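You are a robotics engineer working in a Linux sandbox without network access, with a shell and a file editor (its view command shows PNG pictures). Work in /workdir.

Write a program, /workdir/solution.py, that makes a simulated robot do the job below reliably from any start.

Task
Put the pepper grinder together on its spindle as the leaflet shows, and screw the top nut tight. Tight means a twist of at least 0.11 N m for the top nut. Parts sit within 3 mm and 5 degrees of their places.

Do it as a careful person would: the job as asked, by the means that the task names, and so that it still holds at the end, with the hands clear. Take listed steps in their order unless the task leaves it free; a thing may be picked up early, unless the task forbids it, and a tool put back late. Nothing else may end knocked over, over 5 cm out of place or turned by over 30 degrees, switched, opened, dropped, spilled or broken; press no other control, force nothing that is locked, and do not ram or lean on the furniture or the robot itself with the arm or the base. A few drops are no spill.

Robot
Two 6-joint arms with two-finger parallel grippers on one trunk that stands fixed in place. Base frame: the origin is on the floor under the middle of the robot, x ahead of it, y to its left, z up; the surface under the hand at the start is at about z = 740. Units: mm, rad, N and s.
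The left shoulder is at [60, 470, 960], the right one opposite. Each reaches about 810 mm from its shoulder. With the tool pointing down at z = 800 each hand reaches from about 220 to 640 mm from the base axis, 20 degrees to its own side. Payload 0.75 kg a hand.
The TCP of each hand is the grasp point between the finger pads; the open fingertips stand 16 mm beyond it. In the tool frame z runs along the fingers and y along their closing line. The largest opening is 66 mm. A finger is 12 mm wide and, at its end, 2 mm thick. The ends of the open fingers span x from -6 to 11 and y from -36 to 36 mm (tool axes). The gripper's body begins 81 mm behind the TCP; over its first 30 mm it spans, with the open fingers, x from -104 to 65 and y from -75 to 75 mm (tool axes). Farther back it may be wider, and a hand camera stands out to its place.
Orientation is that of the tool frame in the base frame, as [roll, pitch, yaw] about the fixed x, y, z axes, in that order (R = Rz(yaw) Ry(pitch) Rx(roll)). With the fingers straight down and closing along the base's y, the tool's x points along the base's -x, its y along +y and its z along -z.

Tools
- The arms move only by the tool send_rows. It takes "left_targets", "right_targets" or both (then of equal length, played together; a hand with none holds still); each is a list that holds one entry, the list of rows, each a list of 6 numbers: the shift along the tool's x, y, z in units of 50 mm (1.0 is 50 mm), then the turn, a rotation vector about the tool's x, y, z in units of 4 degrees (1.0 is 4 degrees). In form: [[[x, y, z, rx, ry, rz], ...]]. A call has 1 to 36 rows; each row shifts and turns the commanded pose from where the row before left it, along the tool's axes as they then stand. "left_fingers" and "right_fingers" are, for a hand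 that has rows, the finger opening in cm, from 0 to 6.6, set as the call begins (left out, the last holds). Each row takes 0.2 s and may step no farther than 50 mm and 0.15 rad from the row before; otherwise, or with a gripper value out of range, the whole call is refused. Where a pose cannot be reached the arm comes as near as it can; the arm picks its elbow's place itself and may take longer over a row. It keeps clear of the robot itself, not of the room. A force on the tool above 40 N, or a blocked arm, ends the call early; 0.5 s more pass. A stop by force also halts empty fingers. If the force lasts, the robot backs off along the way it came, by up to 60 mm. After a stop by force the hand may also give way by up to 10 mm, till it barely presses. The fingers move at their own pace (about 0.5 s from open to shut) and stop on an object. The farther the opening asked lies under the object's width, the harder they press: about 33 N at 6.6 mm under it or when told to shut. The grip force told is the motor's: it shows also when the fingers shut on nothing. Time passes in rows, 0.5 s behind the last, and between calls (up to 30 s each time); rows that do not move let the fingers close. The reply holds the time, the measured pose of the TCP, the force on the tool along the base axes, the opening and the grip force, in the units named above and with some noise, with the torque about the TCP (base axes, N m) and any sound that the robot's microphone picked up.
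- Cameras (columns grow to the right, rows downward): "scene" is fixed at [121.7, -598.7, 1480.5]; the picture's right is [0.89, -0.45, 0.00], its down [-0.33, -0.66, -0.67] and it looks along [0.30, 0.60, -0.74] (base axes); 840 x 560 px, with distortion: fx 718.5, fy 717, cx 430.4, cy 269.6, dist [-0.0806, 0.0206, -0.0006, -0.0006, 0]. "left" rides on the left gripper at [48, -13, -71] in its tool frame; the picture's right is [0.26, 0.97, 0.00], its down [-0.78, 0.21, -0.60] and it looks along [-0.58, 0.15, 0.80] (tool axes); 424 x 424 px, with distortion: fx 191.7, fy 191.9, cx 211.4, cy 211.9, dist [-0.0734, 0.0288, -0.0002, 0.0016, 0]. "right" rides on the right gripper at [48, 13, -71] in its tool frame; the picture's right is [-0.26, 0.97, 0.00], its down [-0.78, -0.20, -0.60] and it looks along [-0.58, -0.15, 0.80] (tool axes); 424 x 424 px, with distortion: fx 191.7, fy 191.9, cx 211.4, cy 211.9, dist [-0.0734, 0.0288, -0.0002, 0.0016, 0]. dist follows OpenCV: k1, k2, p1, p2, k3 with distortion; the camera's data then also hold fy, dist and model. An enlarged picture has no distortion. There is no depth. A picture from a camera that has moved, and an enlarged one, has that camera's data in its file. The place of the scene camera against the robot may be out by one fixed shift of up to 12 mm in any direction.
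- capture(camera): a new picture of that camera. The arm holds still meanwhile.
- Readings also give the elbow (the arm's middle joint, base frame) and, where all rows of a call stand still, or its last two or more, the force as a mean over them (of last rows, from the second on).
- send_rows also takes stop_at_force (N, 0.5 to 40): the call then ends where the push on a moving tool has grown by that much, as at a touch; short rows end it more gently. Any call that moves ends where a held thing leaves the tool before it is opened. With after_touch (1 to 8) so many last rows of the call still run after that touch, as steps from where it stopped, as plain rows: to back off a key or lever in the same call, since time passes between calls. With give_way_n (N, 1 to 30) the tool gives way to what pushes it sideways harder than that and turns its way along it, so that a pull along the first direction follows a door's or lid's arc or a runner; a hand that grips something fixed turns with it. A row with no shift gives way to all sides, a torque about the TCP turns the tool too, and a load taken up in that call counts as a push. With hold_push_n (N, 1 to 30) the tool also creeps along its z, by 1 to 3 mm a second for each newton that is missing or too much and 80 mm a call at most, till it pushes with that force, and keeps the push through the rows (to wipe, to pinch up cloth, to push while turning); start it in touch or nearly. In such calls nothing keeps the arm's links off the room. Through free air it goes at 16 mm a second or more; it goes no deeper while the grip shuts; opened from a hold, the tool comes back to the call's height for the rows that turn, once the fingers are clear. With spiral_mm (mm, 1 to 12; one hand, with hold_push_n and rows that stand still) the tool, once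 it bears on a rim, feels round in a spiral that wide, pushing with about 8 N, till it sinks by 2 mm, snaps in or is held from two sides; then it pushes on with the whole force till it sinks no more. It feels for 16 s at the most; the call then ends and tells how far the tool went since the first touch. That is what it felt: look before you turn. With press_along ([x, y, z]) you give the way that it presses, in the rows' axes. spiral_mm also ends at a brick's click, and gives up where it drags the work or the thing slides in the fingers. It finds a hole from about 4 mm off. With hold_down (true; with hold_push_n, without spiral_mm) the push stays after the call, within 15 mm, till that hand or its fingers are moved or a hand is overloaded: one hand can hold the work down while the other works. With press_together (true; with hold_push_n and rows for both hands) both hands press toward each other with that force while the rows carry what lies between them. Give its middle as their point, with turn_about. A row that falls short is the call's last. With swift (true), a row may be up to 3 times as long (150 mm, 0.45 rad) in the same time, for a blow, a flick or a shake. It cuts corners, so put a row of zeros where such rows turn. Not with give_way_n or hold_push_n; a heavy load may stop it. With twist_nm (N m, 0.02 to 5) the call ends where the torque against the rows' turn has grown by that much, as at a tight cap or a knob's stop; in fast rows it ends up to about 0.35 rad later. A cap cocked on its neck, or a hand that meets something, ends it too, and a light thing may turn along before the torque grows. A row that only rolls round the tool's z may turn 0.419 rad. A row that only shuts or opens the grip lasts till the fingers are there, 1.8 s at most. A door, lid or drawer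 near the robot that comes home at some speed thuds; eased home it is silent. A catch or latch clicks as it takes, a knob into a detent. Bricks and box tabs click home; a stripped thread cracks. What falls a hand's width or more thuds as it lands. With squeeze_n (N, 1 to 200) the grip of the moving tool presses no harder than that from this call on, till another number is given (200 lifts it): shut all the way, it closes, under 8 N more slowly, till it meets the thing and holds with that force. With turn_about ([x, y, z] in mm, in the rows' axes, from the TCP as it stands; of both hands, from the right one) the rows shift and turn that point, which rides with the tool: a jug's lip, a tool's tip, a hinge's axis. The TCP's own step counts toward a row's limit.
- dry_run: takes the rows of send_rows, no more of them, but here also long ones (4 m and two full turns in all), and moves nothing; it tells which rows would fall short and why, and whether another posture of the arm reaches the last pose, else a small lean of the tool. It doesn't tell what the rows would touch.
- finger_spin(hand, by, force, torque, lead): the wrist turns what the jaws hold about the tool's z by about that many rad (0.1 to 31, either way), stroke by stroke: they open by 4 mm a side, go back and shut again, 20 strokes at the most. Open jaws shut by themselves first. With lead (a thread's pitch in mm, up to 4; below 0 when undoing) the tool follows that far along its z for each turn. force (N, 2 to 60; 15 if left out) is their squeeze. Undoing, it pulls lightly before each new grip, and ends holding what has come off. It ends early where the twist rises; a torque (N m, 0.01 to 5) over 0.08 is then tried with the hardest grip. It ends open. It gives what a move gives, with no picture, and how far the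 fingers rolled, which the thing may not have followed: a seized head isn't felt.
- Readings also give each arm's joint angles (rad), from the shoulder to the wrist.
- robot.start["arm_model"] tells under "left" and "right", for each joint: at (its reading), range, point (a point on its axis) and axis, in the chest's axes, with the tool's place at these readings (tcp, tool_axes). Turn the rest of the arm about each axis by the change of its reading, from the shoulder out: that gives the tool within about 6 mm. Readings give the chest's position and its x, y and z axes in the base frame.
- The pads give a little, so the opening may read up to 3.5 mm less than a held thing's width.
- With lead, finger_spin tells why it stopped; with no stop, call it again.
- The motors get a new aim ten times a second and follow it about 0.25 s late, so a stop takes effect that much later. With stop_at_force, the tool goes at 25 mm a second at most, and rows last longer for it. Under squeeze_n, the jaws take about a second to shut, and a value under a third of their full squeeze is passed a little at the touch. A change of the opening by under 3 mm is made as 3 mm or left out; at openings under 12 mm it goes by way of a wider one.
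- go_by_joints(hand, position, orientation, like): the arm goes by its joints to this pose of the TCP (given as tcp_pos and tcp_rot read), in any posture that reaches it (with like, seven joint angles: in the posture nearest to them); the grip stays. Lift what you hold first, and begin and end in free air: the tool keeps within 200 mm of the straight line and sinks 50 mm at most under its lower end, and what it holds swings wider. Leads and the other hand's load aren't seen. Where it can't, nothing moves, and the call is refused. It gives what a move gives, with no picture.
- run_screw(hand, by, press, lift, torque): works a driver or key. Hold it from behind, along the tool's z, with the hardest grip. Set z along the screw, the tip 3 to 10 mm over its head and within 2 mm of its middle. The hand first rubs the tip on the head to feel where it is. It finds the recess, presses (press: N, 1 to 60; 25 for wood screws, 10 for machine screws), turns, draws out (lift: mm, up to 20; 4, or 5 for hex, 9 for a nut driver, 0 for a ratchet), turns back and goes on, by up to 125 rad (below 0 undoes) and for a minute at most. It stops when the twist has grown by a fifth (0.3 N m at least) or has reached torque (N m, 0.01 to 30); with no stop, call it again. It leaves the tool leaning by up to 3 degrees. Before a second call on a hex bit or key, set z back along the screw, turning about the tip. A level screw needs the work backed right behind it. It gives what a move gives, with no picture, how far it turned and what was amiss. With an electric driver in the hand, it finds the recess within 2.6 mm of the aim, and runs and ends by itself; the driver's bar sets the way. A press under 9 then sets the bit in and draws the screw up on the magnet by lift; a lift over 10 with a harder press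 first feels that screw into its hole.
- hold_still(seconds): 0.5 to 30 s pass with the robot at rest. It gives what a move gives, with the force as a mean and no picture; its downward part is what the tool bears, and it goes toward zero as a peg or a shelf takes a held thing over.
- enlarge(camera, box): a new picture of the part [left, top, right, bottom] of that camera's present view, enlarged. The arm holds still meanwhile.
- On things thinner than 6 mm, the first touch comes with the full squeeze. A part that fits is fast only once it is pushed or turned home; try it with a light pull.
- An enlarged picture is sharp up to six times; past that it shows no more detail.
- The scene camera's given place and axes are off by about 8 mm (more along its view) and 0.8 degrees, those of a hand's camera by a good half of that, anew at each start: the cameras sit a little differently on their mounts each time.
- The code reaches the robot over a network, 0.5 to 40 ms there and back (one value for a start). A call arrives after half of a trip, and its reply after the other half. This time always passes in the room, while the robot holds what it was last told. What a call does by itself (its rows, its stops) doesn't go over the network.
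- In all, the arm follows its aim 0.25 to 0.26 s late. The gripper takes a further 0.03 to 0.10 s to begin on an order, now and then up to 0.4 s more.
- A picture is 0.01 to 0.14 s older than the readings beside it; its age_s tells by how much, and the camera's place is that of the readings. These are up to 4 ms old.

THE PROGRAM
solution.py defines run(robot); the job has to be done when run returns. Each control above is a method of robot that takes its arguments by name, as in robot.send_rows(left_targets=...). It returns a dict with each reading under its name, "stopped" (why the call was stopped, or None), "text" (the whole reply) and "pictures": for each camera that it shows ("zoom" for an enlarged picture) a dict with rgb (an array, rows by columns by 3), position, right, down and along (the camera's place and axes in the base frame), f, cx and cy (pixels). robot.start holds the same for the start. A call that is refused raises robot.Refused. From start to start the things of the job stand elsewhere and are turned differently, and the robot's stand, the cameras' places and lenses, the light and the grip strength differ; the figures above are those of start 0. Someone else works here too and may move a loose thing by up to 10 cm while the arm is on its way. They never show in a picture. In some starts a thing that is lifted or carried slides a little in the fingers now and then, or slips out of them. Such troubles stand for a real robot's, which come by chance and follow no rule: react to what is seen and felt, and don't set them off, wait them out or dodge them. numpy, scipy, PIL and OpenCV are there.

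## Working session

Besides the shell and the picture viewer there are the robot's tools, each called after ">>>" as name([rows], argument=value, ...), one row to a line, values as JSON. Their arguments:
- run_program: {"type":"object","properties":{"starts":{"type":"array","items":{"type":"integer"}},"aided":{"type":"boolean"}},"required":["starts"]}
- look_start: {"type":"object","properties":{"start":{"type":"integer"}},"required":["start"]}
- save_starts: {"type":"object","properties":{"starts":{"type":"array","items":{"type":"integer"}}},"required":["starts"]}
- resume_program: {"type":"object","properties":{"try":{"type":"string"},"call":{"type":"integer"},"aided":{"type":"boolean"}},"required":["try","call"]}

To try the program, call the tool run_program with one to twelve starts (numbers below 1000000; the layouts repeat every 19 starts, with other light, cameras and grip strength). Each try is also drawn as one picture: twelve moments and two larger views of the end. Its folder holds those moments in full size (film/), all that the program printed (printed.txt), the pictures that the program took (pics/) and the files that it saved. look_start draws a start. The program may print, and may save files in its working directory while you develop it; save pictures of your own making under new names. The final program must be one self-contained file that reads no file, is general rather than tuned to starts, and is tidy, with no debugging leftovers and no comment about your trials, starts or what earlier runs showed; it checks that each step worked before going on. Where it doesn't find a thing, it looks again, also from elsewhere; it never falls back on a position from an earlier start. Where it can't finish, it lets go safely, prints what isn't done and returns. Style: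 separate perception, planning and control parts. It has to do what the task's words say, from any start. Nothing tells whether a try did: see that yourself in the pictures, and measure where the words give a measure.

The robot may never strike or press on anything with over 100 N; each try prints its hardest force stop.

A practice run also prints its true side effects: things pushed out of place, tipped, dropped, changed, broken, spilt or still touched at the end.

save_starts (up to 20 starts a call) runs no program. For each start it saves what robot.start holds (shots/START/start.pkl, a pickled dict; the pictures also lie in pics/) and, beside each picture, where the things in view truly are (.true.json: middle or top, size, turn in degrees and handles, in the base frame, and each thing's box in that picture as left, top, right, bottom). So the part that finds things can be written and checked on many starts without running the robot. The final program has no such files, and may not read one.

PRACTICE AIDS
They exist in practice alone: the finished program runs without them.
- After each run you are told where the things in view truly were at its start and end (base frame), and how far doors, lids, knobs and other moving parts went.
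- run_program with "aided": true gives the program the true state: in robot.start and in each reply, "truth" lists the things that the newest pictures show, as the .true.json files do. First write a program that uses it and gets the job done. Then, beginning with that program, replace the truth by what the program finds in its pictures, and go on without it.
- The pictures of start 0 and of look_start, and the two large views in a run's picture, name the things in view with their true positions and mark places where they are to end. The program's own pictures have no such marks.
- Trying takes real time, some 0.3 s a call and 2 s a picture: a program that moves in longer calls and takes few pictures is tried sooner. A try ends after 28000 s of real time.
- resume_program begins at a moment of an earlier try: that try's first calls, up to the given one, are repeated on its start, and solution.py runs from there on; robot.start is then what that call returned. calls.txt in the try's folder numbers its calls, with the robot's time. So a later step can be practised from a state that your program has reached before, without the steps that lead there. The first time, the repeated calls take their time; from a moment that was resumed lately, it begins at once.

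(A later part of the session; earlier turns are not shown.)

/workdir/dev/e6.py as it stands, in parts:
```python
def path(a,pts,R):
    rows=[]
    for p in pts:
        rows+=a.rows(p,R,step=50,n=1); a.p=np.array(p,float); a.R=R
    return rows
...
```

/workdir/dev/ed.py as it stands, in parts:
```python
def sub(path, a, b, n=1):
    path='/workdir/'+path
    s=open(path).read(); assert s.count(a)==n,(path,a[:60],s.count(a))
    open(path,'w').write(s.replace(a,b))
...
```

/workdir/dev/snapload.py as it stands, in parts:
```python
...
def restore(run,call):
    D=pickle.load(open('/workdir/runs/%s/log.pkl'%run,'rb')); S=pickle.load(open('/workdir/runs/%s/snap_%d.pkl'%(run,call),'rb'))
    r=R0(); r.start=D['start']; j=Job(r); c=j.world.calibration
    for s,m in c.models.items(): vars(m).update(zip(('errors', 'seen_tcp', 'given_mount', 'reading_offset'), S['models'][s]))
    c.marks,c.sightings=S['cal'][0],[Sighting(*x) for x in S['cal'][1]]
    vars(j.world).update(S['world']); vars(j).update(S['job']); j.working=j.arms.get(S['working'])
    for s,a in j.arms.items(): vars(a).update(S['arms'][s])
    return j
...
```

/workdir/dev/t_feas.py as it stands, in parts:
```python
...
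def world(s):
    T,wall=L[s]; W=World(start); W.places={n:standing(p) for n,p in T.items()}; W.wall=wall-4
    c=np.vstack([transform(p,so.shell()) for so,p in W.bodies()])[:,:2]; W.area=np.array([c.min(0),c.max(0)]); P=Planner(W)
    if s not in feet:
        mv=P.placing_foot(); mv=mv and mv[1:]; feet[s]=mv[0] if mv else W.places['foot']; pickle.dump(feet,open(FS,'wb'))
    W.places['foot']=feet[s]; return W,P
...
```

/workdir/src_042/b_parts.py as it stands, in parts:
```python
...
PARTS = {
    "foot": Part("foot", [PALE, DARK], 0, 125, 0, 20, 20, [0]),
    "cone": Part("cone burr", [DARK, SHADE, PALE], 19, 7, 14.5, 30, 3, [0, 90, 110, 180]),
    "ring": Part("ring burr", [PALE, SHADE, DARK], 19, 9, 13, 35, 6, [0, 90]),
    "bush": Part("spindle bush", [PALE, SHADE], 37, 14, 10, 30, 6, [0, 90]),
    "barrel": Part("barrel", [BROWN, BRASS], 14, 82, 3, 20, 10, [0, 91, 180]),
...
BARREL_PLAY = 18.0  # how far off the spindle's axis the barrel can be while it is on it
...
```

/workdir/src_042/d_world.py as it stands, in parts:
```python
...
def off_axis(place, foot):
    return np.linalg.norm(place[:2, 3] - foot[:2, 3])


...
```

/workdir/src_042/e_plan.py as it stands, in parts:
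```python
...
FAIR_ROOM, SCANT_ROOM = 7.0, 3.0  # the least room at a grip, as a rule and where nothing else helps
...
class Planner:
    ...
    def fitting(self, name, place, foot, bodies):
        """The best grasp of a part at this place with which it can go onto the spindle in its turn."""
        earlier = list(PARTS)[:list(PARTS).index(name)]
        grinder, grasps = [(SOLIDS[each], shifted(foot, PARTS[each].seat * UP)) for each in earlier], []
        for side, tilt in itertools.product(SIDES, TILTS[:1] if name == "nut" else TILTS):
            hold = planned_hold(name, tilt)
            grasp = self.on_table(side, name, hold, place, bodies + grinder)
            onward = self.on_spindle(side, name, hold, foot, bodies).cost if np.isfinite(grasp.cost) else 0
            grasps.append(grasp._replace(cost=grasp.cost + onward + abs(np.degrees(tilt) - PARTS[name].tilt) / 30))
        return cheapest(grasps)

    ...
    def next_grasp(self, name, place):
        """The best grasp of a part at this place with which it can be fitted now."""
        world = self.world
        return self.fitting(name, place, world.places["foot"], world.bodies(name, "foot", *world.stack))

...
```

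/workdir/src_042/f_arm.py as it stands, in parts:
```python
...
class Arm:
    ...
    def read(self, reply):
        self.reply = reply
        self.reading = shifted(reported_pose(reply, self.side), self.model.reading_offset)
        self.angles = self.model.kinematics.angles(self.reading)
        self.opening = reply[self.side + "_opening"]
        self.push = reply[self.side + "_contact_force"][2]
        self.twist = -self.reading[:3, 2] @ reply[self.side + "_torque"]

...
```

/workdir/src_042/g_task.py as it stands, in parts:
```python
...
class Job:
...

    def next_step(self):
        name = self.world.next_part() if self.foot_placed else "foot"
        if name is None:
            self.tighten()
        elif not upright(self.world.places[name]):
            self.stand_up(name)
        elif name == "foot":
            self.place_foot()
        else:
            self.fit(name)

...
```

View /workdir/runs/042_start37/film.png

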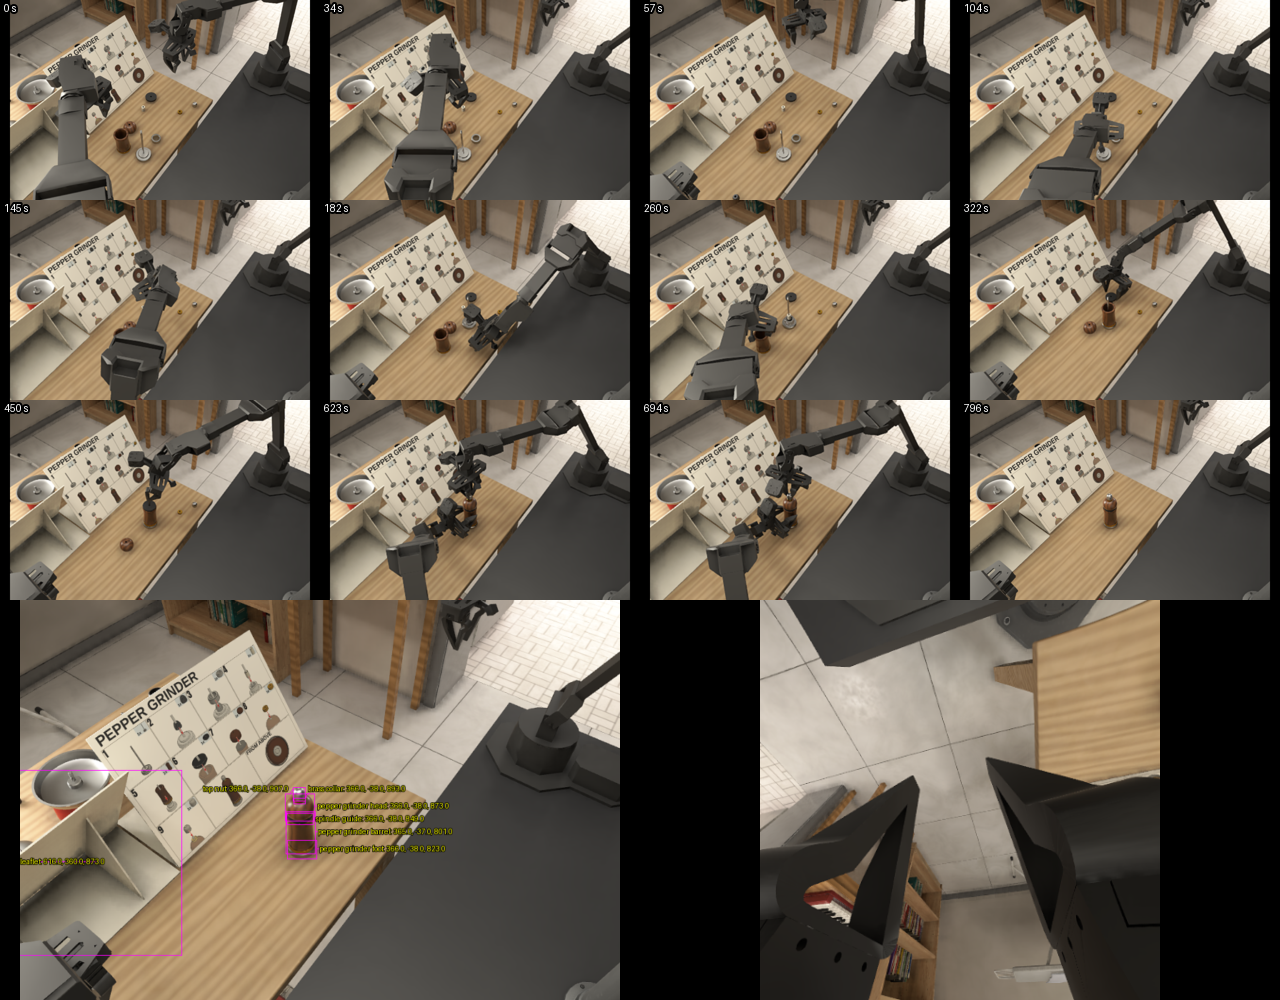

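```bash
cd /workdir && sed -n 347,420p runs/042_start37/out.txt | cut -c1-190
```

```text
396       l set_down rows 3 [374.13  98.14 763.03] miss [ 0.17 -0.85  2.65] [-0.2  0.1 -0.2] F [-4.  4. 10.] op 50.6
397       l let_go rows 2 [374.03  98.13 763.03] miss [ 0.08 -0.87  2.66] [-0.2  0.2 -0.2] F [ 0.  2. -1.] op 65.6
398       l let_go rows 5 [371.63 102.18 809.24] miss [ -2.32   3.19 -15.13] [ 1.3  1.1 -0.4] F [ 1. -0. -8.] op 65.6
400     locate look_at head 0.70 [376.5   98.25 756.83] d [0.34 0.53 0.83] tilt 0.3
400 MAKEROOM guide None
401       l go rows 12 [ 279.82  449.11 1045.92] miss [-0.18 -0.89 -4.08] [-0.2  0.6 -0. ] F [ 1. -1. -6.] op 65.6
402       r go rows 24 [375.14 -34.4  917.14] miss [1.97 0.73 3.71] [ 0.2 -0.5  0.3] F [0. 1. 5.] op 66.0
404     locate look_at guide 0.84 [371.29 -32.65 855.58] d [-0.   -0.47  0.02] tilt 0.3
405       r take rows 3 [372.7  -35.36 880.94] miss [ 0.29 -0.44 -0.48] [-0.  -0.3 -0.2] F [1. 0. 4.] op 66.0
406       r settle rows 5 [372.26 -33.57 873.56] miss [-0.17  1.33  0.14] [-0.3  0.2  0.2] F [0. 1. 5.] op 66.0
407       r settle rows 5 [370.31 -35.24 867.65] miss [-2.12 -0.34 -5.77] [-0.3  0.4 -0.2] F [3. 3. 1.] op 66.0
408       r settle rows 5 [370.63 -35.23 869.05] miss [-1.8  -0.32 -4.37] [-0.4  0.4  0.1] F [7. 8. 0.] op 66.0
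409       r settle rows 5 [372.33 -34.09 873.7 ] miss [-0.11  0.82  0.28] [ 0.2 -0.2  0.1] F [5. 5. 1.] op 66.0
410       r take rows 2 [372.52 -34.2  873.39] miss [ 0.08  0.71 -0.03] [ 0.3 -0.1  0.1] F [-2. -0.  0.] op 45.6
411       r pick rows 4 [370.45 -37.84 878.74] miss [ -1.98  -2.93 -14.68] [-0.9  1.1 -0. ] F [ 2.  4. -8.] op 45.6
412       r pick rows 4 [371.39 -38.25 898.61] miss [ 0.11 -1.62 -5.98] [-0.4  0.4 -0.1] F [ 3.  3. -7.] op 45.6
413       r pick rows 4 [371.32 -38.67 917.8 ] miss [-0.03 -1.07 -3.2 ] [-0.1  0.2 -0.2] F [ 3.  3. -8.] op 45.6
414       r pick rows 4 [370.94 -38.04 938.78] miss [-0.4   0.19 -0.3 ] [ 0.   0.2 -0.3] F [ 2.  3. -6.] op 45.6
415       r pick rows 1 [370.67 -38.53 941.78] miss [-0.43 -0.41 -0.61] [-0.1  0.1 -0.1] F [ 4.  4. -7.] op 45.6
416       r pick rows 6 [370.2  -39.23 982.43] miss [-0.64 -0.86  0.4 ] [ 0.1 -0.2  0.1] F [ 2.  2. -6.] op 45.6
418     locate measure_hold guide 0.90 [368.31 -37.67 964.88] d [-0.45 -0.14  0.42] tilt 1.1
418     hold [ 2.39  0.51 13.39] [-23.8    0.69]
418 PICKED guide right tilt 20 yaw 120 grip at [ 2.39  0.51 13.39] axis [-0.4   0.01 -0.91] ([366.0, -37.0, 964.0], 4)
419       r go rows 18 [388.57 -67.65 944.39] miss [-0.22  1.08 -8.87] [-0.5  0.5  0.3] F [ 8. 10.  0.] op 45.6
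421     locate measure_hold guide 0.92 [390.92 -65.72 927.2 ] d [-0.   -0.    0.01] tilt 0.1
421     hold [ 2.4   0.51 13.37] [-23.71   0.68]
422     locate sight_tip barrel 0.75 [369.54 -37.62 802.7 ] d [-1.7 -5.7  1.2] tilt 0.1
422       true ('foot', 368, -37, 823, -30, 0) ('nut', 269, -220, 750, -138, 0)
423     locate sight_tip tip 0.80 [369.91 -37.7  908.63] d [0.42 0.01 0.42] tilt 0.2
424       r go rows 6 [373.43 -15.51 953.42] miss [-2.34  0.69 -0.42] [-0.  -0.1  0.1] F [-4. -7.  1.] op 45.6
426     locate measure_hold guide 0.89 [375.69 -13.22 936.27] d [-0.05 -0.03  0.04] tilt 0.1
426     hold [ 2.43  0.5  13.31] [-23.76   0.69]
427     locate sight_tip barrel 0.71 [369.24 -37.18 802.91] d [-0.26  0.52  0.21] tilt 0.2
427       true ('foot', 368, -37, 823, -30, 0) ('nut', 269, -220, 750, -138, 0)
428     locate sight_tip tip 0.78 [369.41 -36.85 909.08] d [0.29 0.49 0.67] tilt 0.2
428   TIP [370.65 -36.91 907.47] ([368.0, -37.0, 823.0], 0)
429       r enter rows 6 [366.53 -37.72 938.8 ] miss [-1.72  1.32 -3.32] [-0.2  0.1 -0. ] F [4. 7. 2.] op 45.6
430       r settle rows 5 [368.05 -38.87 935.3 ] miss [-0.2   0.17  1.18] [ 0.  -0.1  0.2] F [3. 5. 2.] op 45.6
431       r settle rows 5 [369.02 -37.97 936.93] miss [0.76 1.07 2.8 ] [ 0.3 -0.2  0.3] F [1. 2. 3.] op 45.6
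432       r settle rows 5 [369.06 -39.36 936.63] miss [ 0.81 -0.32  2.51] [ 0.1 -0.1 -0.3] F [0. 3. 4.] op 45.6
433       r settle rows 5 [368.25 -38.2  936.1 ] miss [-0.    0.85  1.97] [0.2 0.  0.1] F [ 0. -0.  4.] op 45.6
434       r settle rows 5 [368.34 -39.94 933.3 ] miss [ 0.08 -0.9  -0.82] [-0.  -0.1  0.1] F [2. 2. 4.] op 45.6
435       r settle rows 5 [368.73 -39.73 934.12] miss [ 0.48 -0.69 -0.  ] [ 0.  -0.2 -0.1] F [0. 1. 4.] op 45.6
436       r settle rows 5 [369.32 -38.34 935.54] miss [1.07 0.7  1.41] [ 0.1 -0.3  0. ] F [-0.  0.  4.] op 45.6
437       r settle rows 5 [367.29 -39.4  933.36] miss [-0.96 -0.35 -0.76] [-0.2  0.3 -0. ] F [1. 1. 3.] op 45.6
439     locate measure_hold guide 0.89 [369.59 -37.17 916.16] d [ 0.03  0.03 -0.03] tilt 0.1
439     hold [ 2.41  0.51 13.35] [-23.72   0.64]
440       r enter rows 2 [368.33 -39.04 932.29] miss [0.11 0.01 1.14] [ 0.  0. -0.] F [ 1. -0.  4.] op 45.6
441       r enter rows 1 [368.4  -38.72 929.89] miss [0.17 0.34 0.74] [ 0.   0.1 -0. ] F [0. 0. 4.] op 45.6
442       r enter rows 1 [368.47 -38.49 927.69] miss [0.24 0.56 0.54] [ 0.   0.1 -0. ] F [0. 1. 5.] op 45.6
443       r enter rows 1 [368.14 -39.26 925.39] miss [-0.09 -0.21  0.23] [-0.  0.  0.] F [1. 1. 4.] op 45.6
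443   ENTER guide True
444       r lower rows 4 [368.24 -38.7  911.97] miss [0.02 0.35 1.68] [0.  0.1 0.2] F [1. 0. 4.] op 45.6
445       r lower rows 4 [368.57 -38.95 896.69] miss [0.34 0.1  0.39] [ 0.2 -0.1 -0.3] F [-0.  1.  5.] op 45.6
446       r lower rows 3 [368.1  -39.83 881.58] miss [-0.12 -0.77  0.04] [ 0.2 -0.3 -0.1] F [ 0. -0.  4.] op 45.6
447       r lower rows 3 [370.38 -37.35 874.74] miss [2.15 1.7  6.05] [ 0.4 -0.8  0.2] F [-1. -1.  9.] op 45.6
447   LOWER guide False 6.1
448       r let_go rows 2 [368.86 -38.58 867.75] miss [ 0.64  0.47 -0.94] [-0.2 -0.  -0.2] F [2. 1. 4.] op 65.6
449       r let_go rows 6 [366.4  -40.84 936.86] miss [ -1.83  -1.78 -20.14] [-1.7  1.   0.1] F [ 2.  4. -7.] op 65.6
451     locate locate_threaded guide 0.81 [370.18 -36.94 850.01] d [-0.47 -0.03  0.51] tilt 0.1
451     locate locate_threaded guide 0.81 [370.16 -36.96 850.04] d [-0.02 -0.01  0.03] tilt 0.1
451 SEAT guide 0.81 [-0.5  -0.08  0.54] ([368.0, -37.0, 849.0], 0) ([368.0, -37.0, 823.0], 0)
451 SNAP head
452       r go rows 13 [ 279.34 -448.49 1045.11] miss [-0.66  1.51 -4.89] [0.6 0.3 0. ] F [ 6.  2. -1.] op 65.6
453       l go rows 19 [377.5  103.41 819.19] miss [0.91 3.61 1.28] [ 0.3  0.1 -0.1] F [-8.  8.  2.] op 65.6
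455     locate look_at head 0.65 [376.35  98.5  756.54] d [-0.15  0.26 -0.3 ] tilt 0.2
456       l take rows 4 [378.07  97.99 774.23] miss [ 1.67 -2.09  2.62] [ 0.1 -0.4  0.1] F [-0.  1.  4.] op 65.6
457       l settle rows 5 [374.82  98.07 763.73] miss [-1.56 -2.    0.11] [-0.3  0.  -0.4] F [-2.  2.  5.] op 65.6
458       l settle rows 5 [376.56 100.86 763.51] miss [ 0.18  0.79 -0.1 ] [0.1 0.1 0.2] F [-1.  1.  5.] op 65.6
459       l take rows 2 [376.68 100.46 763.42] miss [ 0.31  0.39 -0.19] [-0.1  0.2  0.1] F [-7.  6.  5.] op 49.2
460       l pick rows 6 [373.12 103.65 787.94] miss [ -3.25   3.58 -15.67] [0.9 1.3 0. ] F [ 2. -2. -9.] op 49.1
462     locate measure_hold head 0.67 [372.19 101.81 780.85] d [-0.55 -0.07 -0.34] tilt 1.1
462     hold [ 1.58 -0.54 10.33] [-19.07  -0.19]
462 PICKED head left tilt 20 yaw -90 grip at [ 1.58 -0.54 10.33] axis [-0.33 -0.   -0.95] ([371.0, 102.0, 780.0], 1)
```

```bash
cd /workdir && cat src/d_world.py
```

```text
# ======================================================================================
# Perception: where the arms, the cameras and the parts truly are
# ======================================================================================

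# Scores of a fit: enough for a part that is expected there, what any patch may reach, clear, and beyond doubt.
MIN_FIT, CHANCE_FIT, CLEAR_FIT, SURE_FIT = 0.3, 0.35, 0.5, 0.6
SEAT_TOLERANCE, SEAT_TILT = 3.8, 0.06

# A part seen in a picture. place is in the camera's frame; evidence grows with the length of edge that it explains.
Find = namedtuple("Find", "name place score evidence")
Sighting = namedtuple("Sighting", "side angles mark height point")


class ArmModel:
    """An arm's geometry with its errors: six joint offsets, and the camera's shift and turn on its mount."""

    SPREAD = np.r_[np.radians([1.5, 1.5, 1.5, 4, 3, 4]), 5, 5, 5, np.radians([0.4, 0.4, 0.4])]

    def __init__(self, start, side):
        self.kinematics = Kinematics(start["arm_model"][side], np.array(start["chest position"]))
        self.errors = np.zeros(12)
        self.seen_tcp = None
        self.pairs = []
        self.relate(reported_pose(start, side), Picture(start["pictures"][side]).reported)

    def relate(self, reading, camera):
        """Learn where the camera is said to sit, and the readings' small offset, from one more pair of these poses."""
        self.pairs.append((reading, camera))
        readings, cameras = np.swapaxes(self.pairs, 0, 1)
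        design = np.vstack([np.c_[each[:3, :3], np.eye(3)] for each in readings] + [0.15 * np.eye(6)[3:]])
        shifts = np.linalg.lstsq(design, np.append((cameras - readings)[:, :3, 3], np.zeros(3)), rcond=None)[0]
        rotation = Rotation.from_matrix((inverse(readings) @ cameras)[:, :3, :3]).mean().as_matrix()
        self.given_mount, self.reading_offset = pose(rotation, shifts[:3]), shifts[3:]

    @property
    def mount(self):
        return pose(turn(self.errors[9:]) @ self.given_mount[:3, :3], self.given_mount[:3, 3] + self.errors[6:9])

    def tcp_miss(self):
        return np.zeros(3) if self.seen_tcp is None else transform(self.mount, self.seen_tcp)

    def tool(self, motor_angles):
        return self.kinematics.tool(motor_angles + self.errors[:6])

    def motor_angles(self, tool):
        return self.kinematics.angles(tool) - self.errors[:6]


class View:
    """What a hand's camera sees from where the hand stands now. Places are in the base frame."""

    def __init__(self, robot, side, model, opening):
        self.robot, self.side, self.model, self.opening = robot, side, model, opening
        self.wide = Picture(robot.capture(camera=side)["pictures"][side])
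        self.classes = colour_classes(self.wide)
        self.zooms = []

    @property
    def angles(self):
        return self.model.kinematics.angles(self.wide.reported @ inverse(self.model.given_mount))

    @property
    def tool(self):
        return self.model.tool(self.angles)

    @property
    def camera(self):
        return self.tool @ self.model.mount

    def fingers(self, margin=0.02):
        return finger_shadow(self.model.mount, self.opening, margin)

    def zoom(self, points):
        """An enlarged picture of these points of the camera's frame."""
        pixels = np.clip(self.wide.project(points), 0, self.wide.size - 1)
        half = np.clip(np.ptp(pixels, axis=0).max() / 2 + 8, 35, self.wide.size.min() / 2 - 1)
        for size, picture in self.zooms:
            if size < 1.3 * half and picture.shows(picture.project(points), 12).all():
                return picture
        middle = np.clip((pixels.min(0) + pixels.max(0)) / 2, half, self.wide.size - 1 - half)
        box = [int(edge) for edge in (*(middle - half), *(middle + half))]
        self.zooms.append((half, Picture(self.robot.enlarge(camera=self.side, box=box)["pictures"]["zoom"])))
        return self.zooms[-1][1]

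    def locate(self, solid, place, reach, others=(), depth=2.0, tilt=0.004):
        """Fit a solid that lies within reach of this place. others are the (solid, place) that may hide it."""
        hidden = self.hidden_by(others)
        place = inverse(self.camera) @ place
        if reach > 3:
            place = self.level(slide(self.wide, solid, place, hidden, reach).place, place, solid)
        seen = outline(self.wide, solid, place, hidden).points
        if len(seen) < 8:
            return Fit(self.camera @ place, 0.0)
        fit = fit_closely(self.zoom(seen), solid, place, hidden, depth, tilt)
        return Fit(self.camera @ fit.place, fit.score)

    def level(self, place, before, solid):
        """Move a place that is seen from above along the line of sight to the height that it had before."""
        middle, old = (transform(each, solid.middle) for each in (place, before))
        up = self.camera[2, :3]
        if unit(middle) @ up > -0.35:
            return place
        return shifted(place, middle * np.clip((old - middle) @ up / (middle @ up), -0.1, 0.1))

    def leeway(self, place, tilt):
        """How far a part at this place may be turned about the camera's axes: by tilt, but far more if it lies."""
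        up = self.camera[2, :3]
        return 0.03 * np.eye(3) + 0.2 * np.outer(up, up) if lying(place) else tilt

    def hidden_by(self, others):
        """A test for the points of the camera's frame that the fingers or these (solid, place) hide."""
        fingers = self.fingers()
        frames = [(solid, inverse(place) @ self.camera) for solid, place in others]
        return lambda points: np.any([fingers(points)] + [solid.hides(transform(frame, points), frame[:3, 3])
                                                          for solid, frame in frames], 0)

    def locate_among(self, solid, guesses, others=(), plausible=lambda place: True):
        """Fit a solid that is most likely at the first of these places, but may be at any."""
        fit = self.locate(solid, guesses[0], 2, others, tilt=0.02)
        if fit.score > SURE_FIT:
            return fit
        hidden, to_camera = self.hidden_by(others), inverse(self.camera)
        starts = [slide(self.wide, solid, to_camera @ guess, hidden, 3) for guess in guesses[1:]]
        rough = [refine(self.wide, solid, start.place, hidden, 2.0, 0.05) for start in starts]
        places = [self.camera @ each.place for each in sorted(rough, key=lambda each: -each.score)]
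        close = [self.locate(solid, place, 2, others, tilt=0.05) for place in list(filter(plausible, places))[:3]]
        return max([fit] + [each for each in close if each.score > fit.score + 0.05], key=lambda each: each.score)

    def locate_held(self, name, hold):
        """Fit a part between the pads, where it may have slid down and swung. The place is in the tool frame."""
        pad, down, to_tool = pad_point(name), -self.tool[2, :3] * [1, 0, 1], inverse(self.tool)
        holds = [pose(turn([0, swing, 0]), pad + drop * down) @ shifted(hold, -pad)
                 for swing in np.arange(-0.5, 0.55, 0.1) for drop in np.arange(0, 22, 3.5)]
        fit = self.locate_among(shape(name), self.tool @ np.array([hold, *holds]),
                                plausible=lambda place: abs(grip_point(name, to_tool @ place)[1]) < 2.5)
        return Fit(to_tool @ fit.place, fit.score)

    def locate_threaded(self, name, seat, others):
        """Fit a part that is on the spindle: on its seat, or hanging anywhere over it."""
        rises = np.arange(0, SPINDLE_TOP - PARTS[name].seat, 4.0)
        fit = self.locate(SOLIDS[name], seat, 4, others)
        guesses, play = [fit.place] + [shifted(seat, rise * UP) for rise in rises], 6
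        if name == "barrel":
            guesses, play = guesses + perches(seat), BARREL_PLAY
        return self.locate_among(SOLIDS[name], guesses, others, lambda place: off_axis(place, seat) < play)

    def search(self, wanted, doubt, where, known=()):
        """The parts that are seen on the table, as Finds, but for the known (solid, place).

        wanted lists (name, poses in which it may rest). doubt is the share by which the camera's aim and
        distances may be out. where is a test for the spots that count.
        """
        hidden, finds = self.fingers(0.02 + doubt / 2), []
        for name, poses in wanted:
            solid = shape(name)
            for colour, place in self.rough_fits(name, poses, doubt, where, known):
                zoom, depth = self.zoom(transform(place, solid.shell())), doubt * np.linalg.norm(place[:3, 3])
                fit = fit_closely(zoom, solid, place, hidden, depth / 2, self.leeway(self.camera @ place, doubt / 2), 3)
                evidence = (fit.score - CHANCE_FIT) * outline(zoom, solid, fit.place, hidden).weights.sum()
                finds.append(Find(name, fit.place, fit.score * np.sqrt(colour), evidence))
        self.zooms, self.wide.fields = [], {}
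        finds = thin_out(finds, lambda a, b: a.name == b.name and overlap(a, b), lambda find: find.evidence)
        return thin_out([find for find in finds if find.score > CHANCE_FIT], overlap)

    def rough_fits(self, name, poses, doubt, where, known):
        """The likeliest places of a part in the whole picture, each with how well the colours agree."""
        solid, camera, hidden = shape(name), self.camera, self.fingers(0.02 + doubt / 2)
        patches = []
        for rest in poses[::len(poses) // 8 + 1]:
            patches += colour_matches(self.wide, self.classes, camera, solid, PARTS[name].colours, rest, hidden, where,
                                      4 + len(known))
        for other, place in known:
            middle = transform(place, other.middle)
            patches = [patch for patch in patches if np.hypot(*(patch.middle - middle)[:2]) > other.radius]
        patches = thin_out(patches, lambda a, b: np.linalg.norm(a.middle - b.middle) < solid.radius + 5)
        reach = 3 + 0.3 * solid.radius + 0.2 * solid.height * lying(poses[0])
        scales = [1.0] if lying(poses[0]) else 1 + doubt * np.linspace(-2, 2, 5)
        fits = []
        for patch in patches[:4 if lying(poses[0]) else 5]:
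            places = [inverse(camera) @ shifted(rest, patch.middle - transform(rest, solid.middle)) for rest in poses]
            starts = [slide(self.wide, solid, place, hidden, reach, scales) for place in places]
            for start in thin_out(starts, lambda a, b: a.place[:3, 2] @ b.place[:3, 2] > 0.9)[:3]:
                depth = doubt * np.linalg.norm(start.place[:3, 3])
                fit = refine(self.wide, solid, start.place, hidden, depth, self.leeway(poses[0], doubt))
                if patch.score * fit.score > 0.36:
                    fits.append((patch.score, fit.place))
        return fits


def thin_out(entries, clash, merit=lambda entry: entry.score):
    """The entries, the best first, without those that clash with a better one."""
    kept = []
    for entry in sorted(entries, key=merit, reverse=True):
        if not any(clash(entry, other) for other in kept):
            kept.append(entry)
    return kept


def overlap(*finds):
    """Whether two finds lie in line with each other from the camera."""
    middles = [transform(find.place, shape(find.name).middle) for find in finds]
    sizes = [shape(find.name).radius / np.linalg.norm(find.place[:3, 3]) for find in finds]
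    return angle_between(*middles) < 0.8 * max(sizes)


class Calibration:
    """Finds both arms' errors from sightings of marks: parts that stand still on the table."""

    def __init__(self, start):
        self.models = {side: ArmModel(start, side) for side in SIDES}
        self.marks, self.sightings = [], []

    def add_mark(self, position):
        self.marks.append(np.array(position[:2]))
        return len(self.marks) - 1

    def add(self, view, mark, place, height):
        """Note that the point at this height on the axis of place (in the camera's frame) stands over the mark."""
        self.sightings.append(Sighting(view.side, view.angles, mark, height, transform(place, height * UP)))

    def misses(self, marks):
        """By how many standard deviations each sighting is out, in the camera's frame."""
        sides, angles, index, heights, seen = (np.array(column) for column in zip(*self.sightings))
        points = np.c_[marks[index], TABLE_Z + heights, np.ones(len(index))]
        expected = np.zeros_like(seen)
        for side, model in self.models.items():
            own = sides == side
            expected[own] = (inverse(model.tool(angles[own]) @ model.mount) @ points[own, :, None])[:, :3, 0]
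        ranges = np.linalg.norm(expected, axis=1, keepdims=True)
        across = (unit(expected) - unit(seen)) * ranges / (0.2 + 0.001 * ranges)
        along = (ranges - np.linalg.norm(seen, axis=1, keepdims=True)) / (1.0 + 0.02 * ranges)
        return np.c_[across, along]

    def solve(self, tolerances=(1.5,)):
        """Fit errors and marks; sightings that are out by much more than the tolerance count for little."""
        def unpack(values):
            for model, errors in zip(self.models.values(), values[:24].reshape(2, 12)):
                model.errors = errors * ArmModel.SPREAD
            return values[24:].reshape(-1, 2)

        def residuals(values, weights):
            sightings = self.misses(unpack(values)) * weights
            fingers = [model.tcp_miss() / 0.2 for model in self.models.values()]
            return np.r_[sightings.ravel(), np.ravel(fingers), values[:24], (values[24:] - before) / 100]

        before = np.ravel(self.marks)
        values = np.r_[np.ravel([model.errors / ArmModel.SPREAD for model in self.models.values()]), before]
        for tolerance in np.repeat(tolerances, 2):
            out = np.linalg.norm(self.misses(unpack(values)), axis=1, keepdims=True)
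            weights = 1.5 / tolerance / np.sqrt(1 + (out / tolerance) ** 2)
            values = least_squares(residuals, values, args=(weights,), max_nfev=4, method="trf", x_scale="jac").x
        self.marks = list(unpack(values))


class World:
    """What is known of the table: the parts' places, what is on the spindle and where the leaflets begin."""

    def __init__(self, start):
        self.calibration = Calibration(start)
        self.places, self.marks, self.stack = {}, {}, []
        self.last_seen = {}
        self.area, self.wall = None, None
        self.ring_shift = np.zeros(3)

    def bodies(self, *leave_out):
        """(solid, place) of all that stands on the table."""
        loose = [(SOLIDS[name], place) for name, place in self.places.items() if name not in leave_out]
        fitted = [name for name in self.stack if name not in leave_out and "foot" in self.places]
        return loose + [(SOLIDS[name], self.seat(name)) for name in fitted]

    def seat(self, name):
        return shifted(self.places["foot"], PARTS[name].seat * UP)

    def landmark(self):
        """The part by which the grinder is best seen from above."""
        return [name for name in ["foot"] + self.stack if is_broad(name)][-1]

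    def survey(self, looks):
        """Calibrate both arms and place the parts, from (view, what was found in it) of many looks."""
        finds = [(view, find.name, find) for view, found in looks for find in found]
        self.choose(finds, 45.0)
        self.calibration.solve((60, 20, 6, 1.5))
        for side, model in self.calibration.models.items():
            own = [view for view, _ in looks if view.side == side]
            model.seen_tcp = find_tcp([view.wide for view in own], model.mount, own[0].opening)
        self.calibration.solve()
        self.choose(finds, 5.0)
        self.calibration.solve()
        self.places = {name: standing(self.calibration.marks[mark]) for name, mark in self.marks.items()}
        corners = np.vstack([transform(place, solid.shell()) for solid, place in self.bodies()])[:, :2]
        self.area = np.array([corners.min(0), corners.max(0)])
        self.wall = self.find_wall([view for view, _ in looks])

    def choose(self, finds, radius):
        """Give each name the spot on which most finds of it agree within radius."""
        calibration = self.calibration
        calibration.marks, calibration.sightings, self.marks = [], [], {}
        names, scores = np.array([name for _, name, _ in finds]), np.array([fit.score for _, _, fit in finds])
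        spots = np.array([on_table(view.camera, transform(fit.place, mark_height(name) * UP), mark_height(name))
                          for view, name, fit in finds])
        near = np.linalg.norm(spots[:, None] - spots, axis=-1) < radius
        agree = near & (names[:, None] == names)
        taken = np.zeros(len(finds), bool)
        for best in np.argsort(-(agree @ scores)):
            name = str(names[best])
            if name not in self.marks and not taken[best] and (agree[best].sum() > 1 or scores[best] > SURE_FIT):
                self.marks[name] = calibration.add_mark(spots[agree[best]].mean(0))
                taken |= np.linalg.norm(spots - spots[best], axis=1) < 12
                for view, _, fit in (finds[i] for i in np.flatnonzero(agree[best])):
                    calibration.add(view, self.marks[name], fit.place, mark_height(name))

    def find_wall(self, views):
        """The x at which the bare wood ends behind the parts."""
        (_, right), (far, left) = self.area
        xs = far + np.arange(0, 250, 3.0)
        points = np.stack(np.broadcast_arrays(xs[:, None], np.arange(right, left, 10.0), TABLE_Z), -1)
        wood, seen = np.zeros((2,) + points.shape[:2])
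        for view in views:
            local = transform(inverse(view.camera), points.reshape(-1, 3))
            pixels = view.wide.project(local)
            shown = view.wide.shows(pixels) & (unit(local)[:, 2] > 0.6) & ~view.fingers(0.05)(local)
            seen += shown.reshape(seen.shape)
            wood += (shown & (view.wide.at(view.classes, pixels) <= SHADE)).reshape(seen.shape)
        ended = (wood < 0.4 * seen).mean(1) > 0.3
        return xs[ended.argmax()] - 3 if ended.any() else xs[-1]

    def grid(self, gap, border=0.0):
        """Spots this far apart all over the area in which the parts stood, but for a border."""
        (near, right), (far, left) = self.area + [[border], [-border]]
        return np.stack(np.meshgrid(np.arange(near, far, gap), np.arange(right, left, gap)), -1).reshape(-1, 2)

    def inset(self, points):
        """How far these points lie inside the stretch of table that is known to be free; it may end just beyond."""
        (near, right), (_, left) = self.area
        x, y = points[..., 0], points[..., 1]
        return np.min([x - near, self.wall - x, y - right, left - y], 0)

    def forget(self, name):
        """Note that a part is no longer at its place."""
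        self.last_seen[name] = self.places.pop(name)[:2, 3]

    def next_part(self):
        """The part that goes onto the spindle next; None when all are on."""
        return next((name for name in list(PARTS)[1:] if name not in self.stack), None)

    def movable(self, name):
        """Whether a loose part can be carried; the foot cannot once the barrel covers its spindle."""
        return name != "foot" or "barrel" not in self.stack

    def missing(self):
        return [name for name in PARTS if name not in self.places and name not in self.stack]

    def take_in(self, name, place):
        """Note where a part is seen on the spindle. It counts as fitted on its seat, the nut on its way there."""
        askew = name == "barrel" and angle_between(place[:3, 2], UP) > SEAT_TILT
        if name == "nut" or (place[2, 3] - self.seat(name)[2, 3] < SEAT_TOLERANCE and not askew):
            self.stack.append(name)
        else:
            self.places[name] = place

    def candidates(self, view, name):
        """Where the view shows a part that is missing, and none of the other missing ones fits better."""
        mark = self.landmark() if name == "foot" else name
        lift = PARTS[mark].seat if name == "foot" else 0
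        wanted = [(each, rests(each, lean)) for each in self.missing() if each != name for lean in PARTS[each].leans]
        wanted += [(mark, [shifted(rest, lift * UP) for rest in rests(name, lean)]) for lean in PARTS[name].leans]
        finds = [find for find in view.search(wanted, 0.015, self.within_reach, self.bodies()) if find.name == mark]
        return [Fit(put_to_rest(mark, view.camera, find.place, lift), find.score) for find in finds]

    def within_reach(self, points):
        """Which points lie where a part may have been put or have rolled to."""
        return (points[:, 0] > self.area[0, 0] - 80) & (points[:, 0] < self.wall + 30) & (np.abs(points[:, 1]) < 700)

    def gone(self, view):
        """The parts at whose places the view shows bare wood."""
        names = []
        for name, place in self.places.items():
            solid = shape(name)
            points = transform(inverse(view.camera) @ place, 0.3 * solid.middle + 0.7 * solid.shell(count=8))
            pixels = view.wide.project(points)
            shown = view.wide.shows(pixels) & (unit(points)[:, 2] > 0.6) & ~view.fingers(0.05)(points)
            if shown.all() and (view.wide.at(view.classes, pixels) == WOOD).mean() > 0.8:
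                names.append(name)
        return names


def perches(seat):
    """The places in which the barrel may hang askew: on the foot's step, the ring burr or the bush."""
    ledges = [(0, PARTS["ring"].seat), (0, RING_TOP), (5, RING_TOP), (10, RING_TOP), (14, BUSH_TOP)]
    places = []
    for heading, lean, (out, top) in itertools.product(np.arange(12) * np.pi / 6, (0.05, 0.12), ledges):
        way, rise = turn(heading * UP)[:, 0], top - PARTS["barrel"].seat - 20 * lean
        places.append(pose(turn(lean * np.cross(UP, way)), seat[:3, 3] + out * way + rise * UP))
    return places


def mark_height(name):
    return shape(name).height


def off_axis(place, foot):
    return np.linalg.norm(place[:2, 3] - foot[:2, 3])


def on_table(camera, point, height):
    """x and y at which the ray to a point of the camera's frame is at this height over the table."""
    ray = camera[:3, :3] @ point
    return (camera[:3, 3] + ray * (TABLE_Z + height - camera[2, 3]) / ray[2])[:2]


def same_place(name, a, b):
    along = a[:3, 2] @ b[:3, 2]
    apart = np.linalg.norm(transform(a, shape(name).middle) - transform(b, shape(name).middle))
    return apart < 6 and (abs(along) if name in REVERSIBLE else along) > 0.95


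def put_to_rest(name, camera, place, lift):
    """The resting place nearest to this one of the camera's frame, for a part that is seen lift over the table."""
    solid, seen = shape(name), camera @ place
    lean = min(np.radians(PARTS[name].leans), key=lambda lean: abs(np.cos(lean) - seen[2, 2]))
    height = transform(resting(solid, lean), solid.middle)[2] - TABLE_Z + lift
    return resting(solid, lean, heading_of(seen), on_table(camera, transform(place, solid.middle), height))


def crossing(sights):
    """The point that best fits these (eye, point): sharply across each line of sight, loosely along it."""
    weights = [np.eye(3) - 0.99 * np.outer(unit(point - eye), unit(point - eye)) for eye, point in sights]
    return np.linalg.solve(sum(weights), sum(weight @ point for weight, (_, point) in zip(weights, sights)))
```

```bash
cd /workdir && python3 - <<'E'
import sys; sys.path.insert(0,'dev')
from ed import *
sub('src/e_plan.py','''        earlier = list(PARTS)[:list(PARTS).index(name)]
''','''        earlier = list(PARTS)[:list(PARTS).index(name)] if off_axis(place, foot) > BARREL_PLAY else ["foot"]
''',1)
sub('src/g_task.py','''    def next_step(self):
''','''    def next_step(self):
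        self.planner.least_room = FAIR_ROOM
''',1)
E
cat dev/snapload.py; cat > /tmp/t.py <<'E'
import sys; sys.path.insert(0,'/workdir/dev')
exec(open('/workdir/dev/snapload.py').read())
j = restore('042_start37', 377)
j = j[0] if isinstance(j, tuple) else j
g = j.planner.next_grasp('guide', j.world.places['guide']); print(g.cost, g.side)
E
python3 /tmp/t.py
```

```text
exec(open('/workdir/dev/replay.py').read())
class R0:
    Refused=Exception
def restore(run,call):
    D=pickle.load(open('/workdir/runs/%s/log.pkl'%run,'rb')); S=pickle.load(open('/workdir/runs/%s/snap_%d.pkl'%(run,call),'rb'))
    r=R0(); r.start=D['start']; j=Job(r); c=j.world.calibration
    for s,m in c.models.items(): vars(m).update(zip(('errors', 'seen_tcp', 'given_mount', 'reading_offset'), S['models'][s]))
    c.marks,c.sightings=S['cal'][0],[Sighting(*x) for x in S['cal'][1]]
    vars(j.world).update(S['world']); vars(j).update(S['job']); j.working=j.arms.get(S['working'])
    for s,a in j.arms.items(): vars(a).update(S['arms'][s])
    return j
def desc(t): return 'tilt %.0f yaw %.0f at %s' % (np.degrees(np.arctan2(t[2, 0], -t[2, 2])) * -1, np.degrees(np.arctan2(-t[0, 1], t[1, 1])), t[:3, 3].round())
0.0002046631199998823 right
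```

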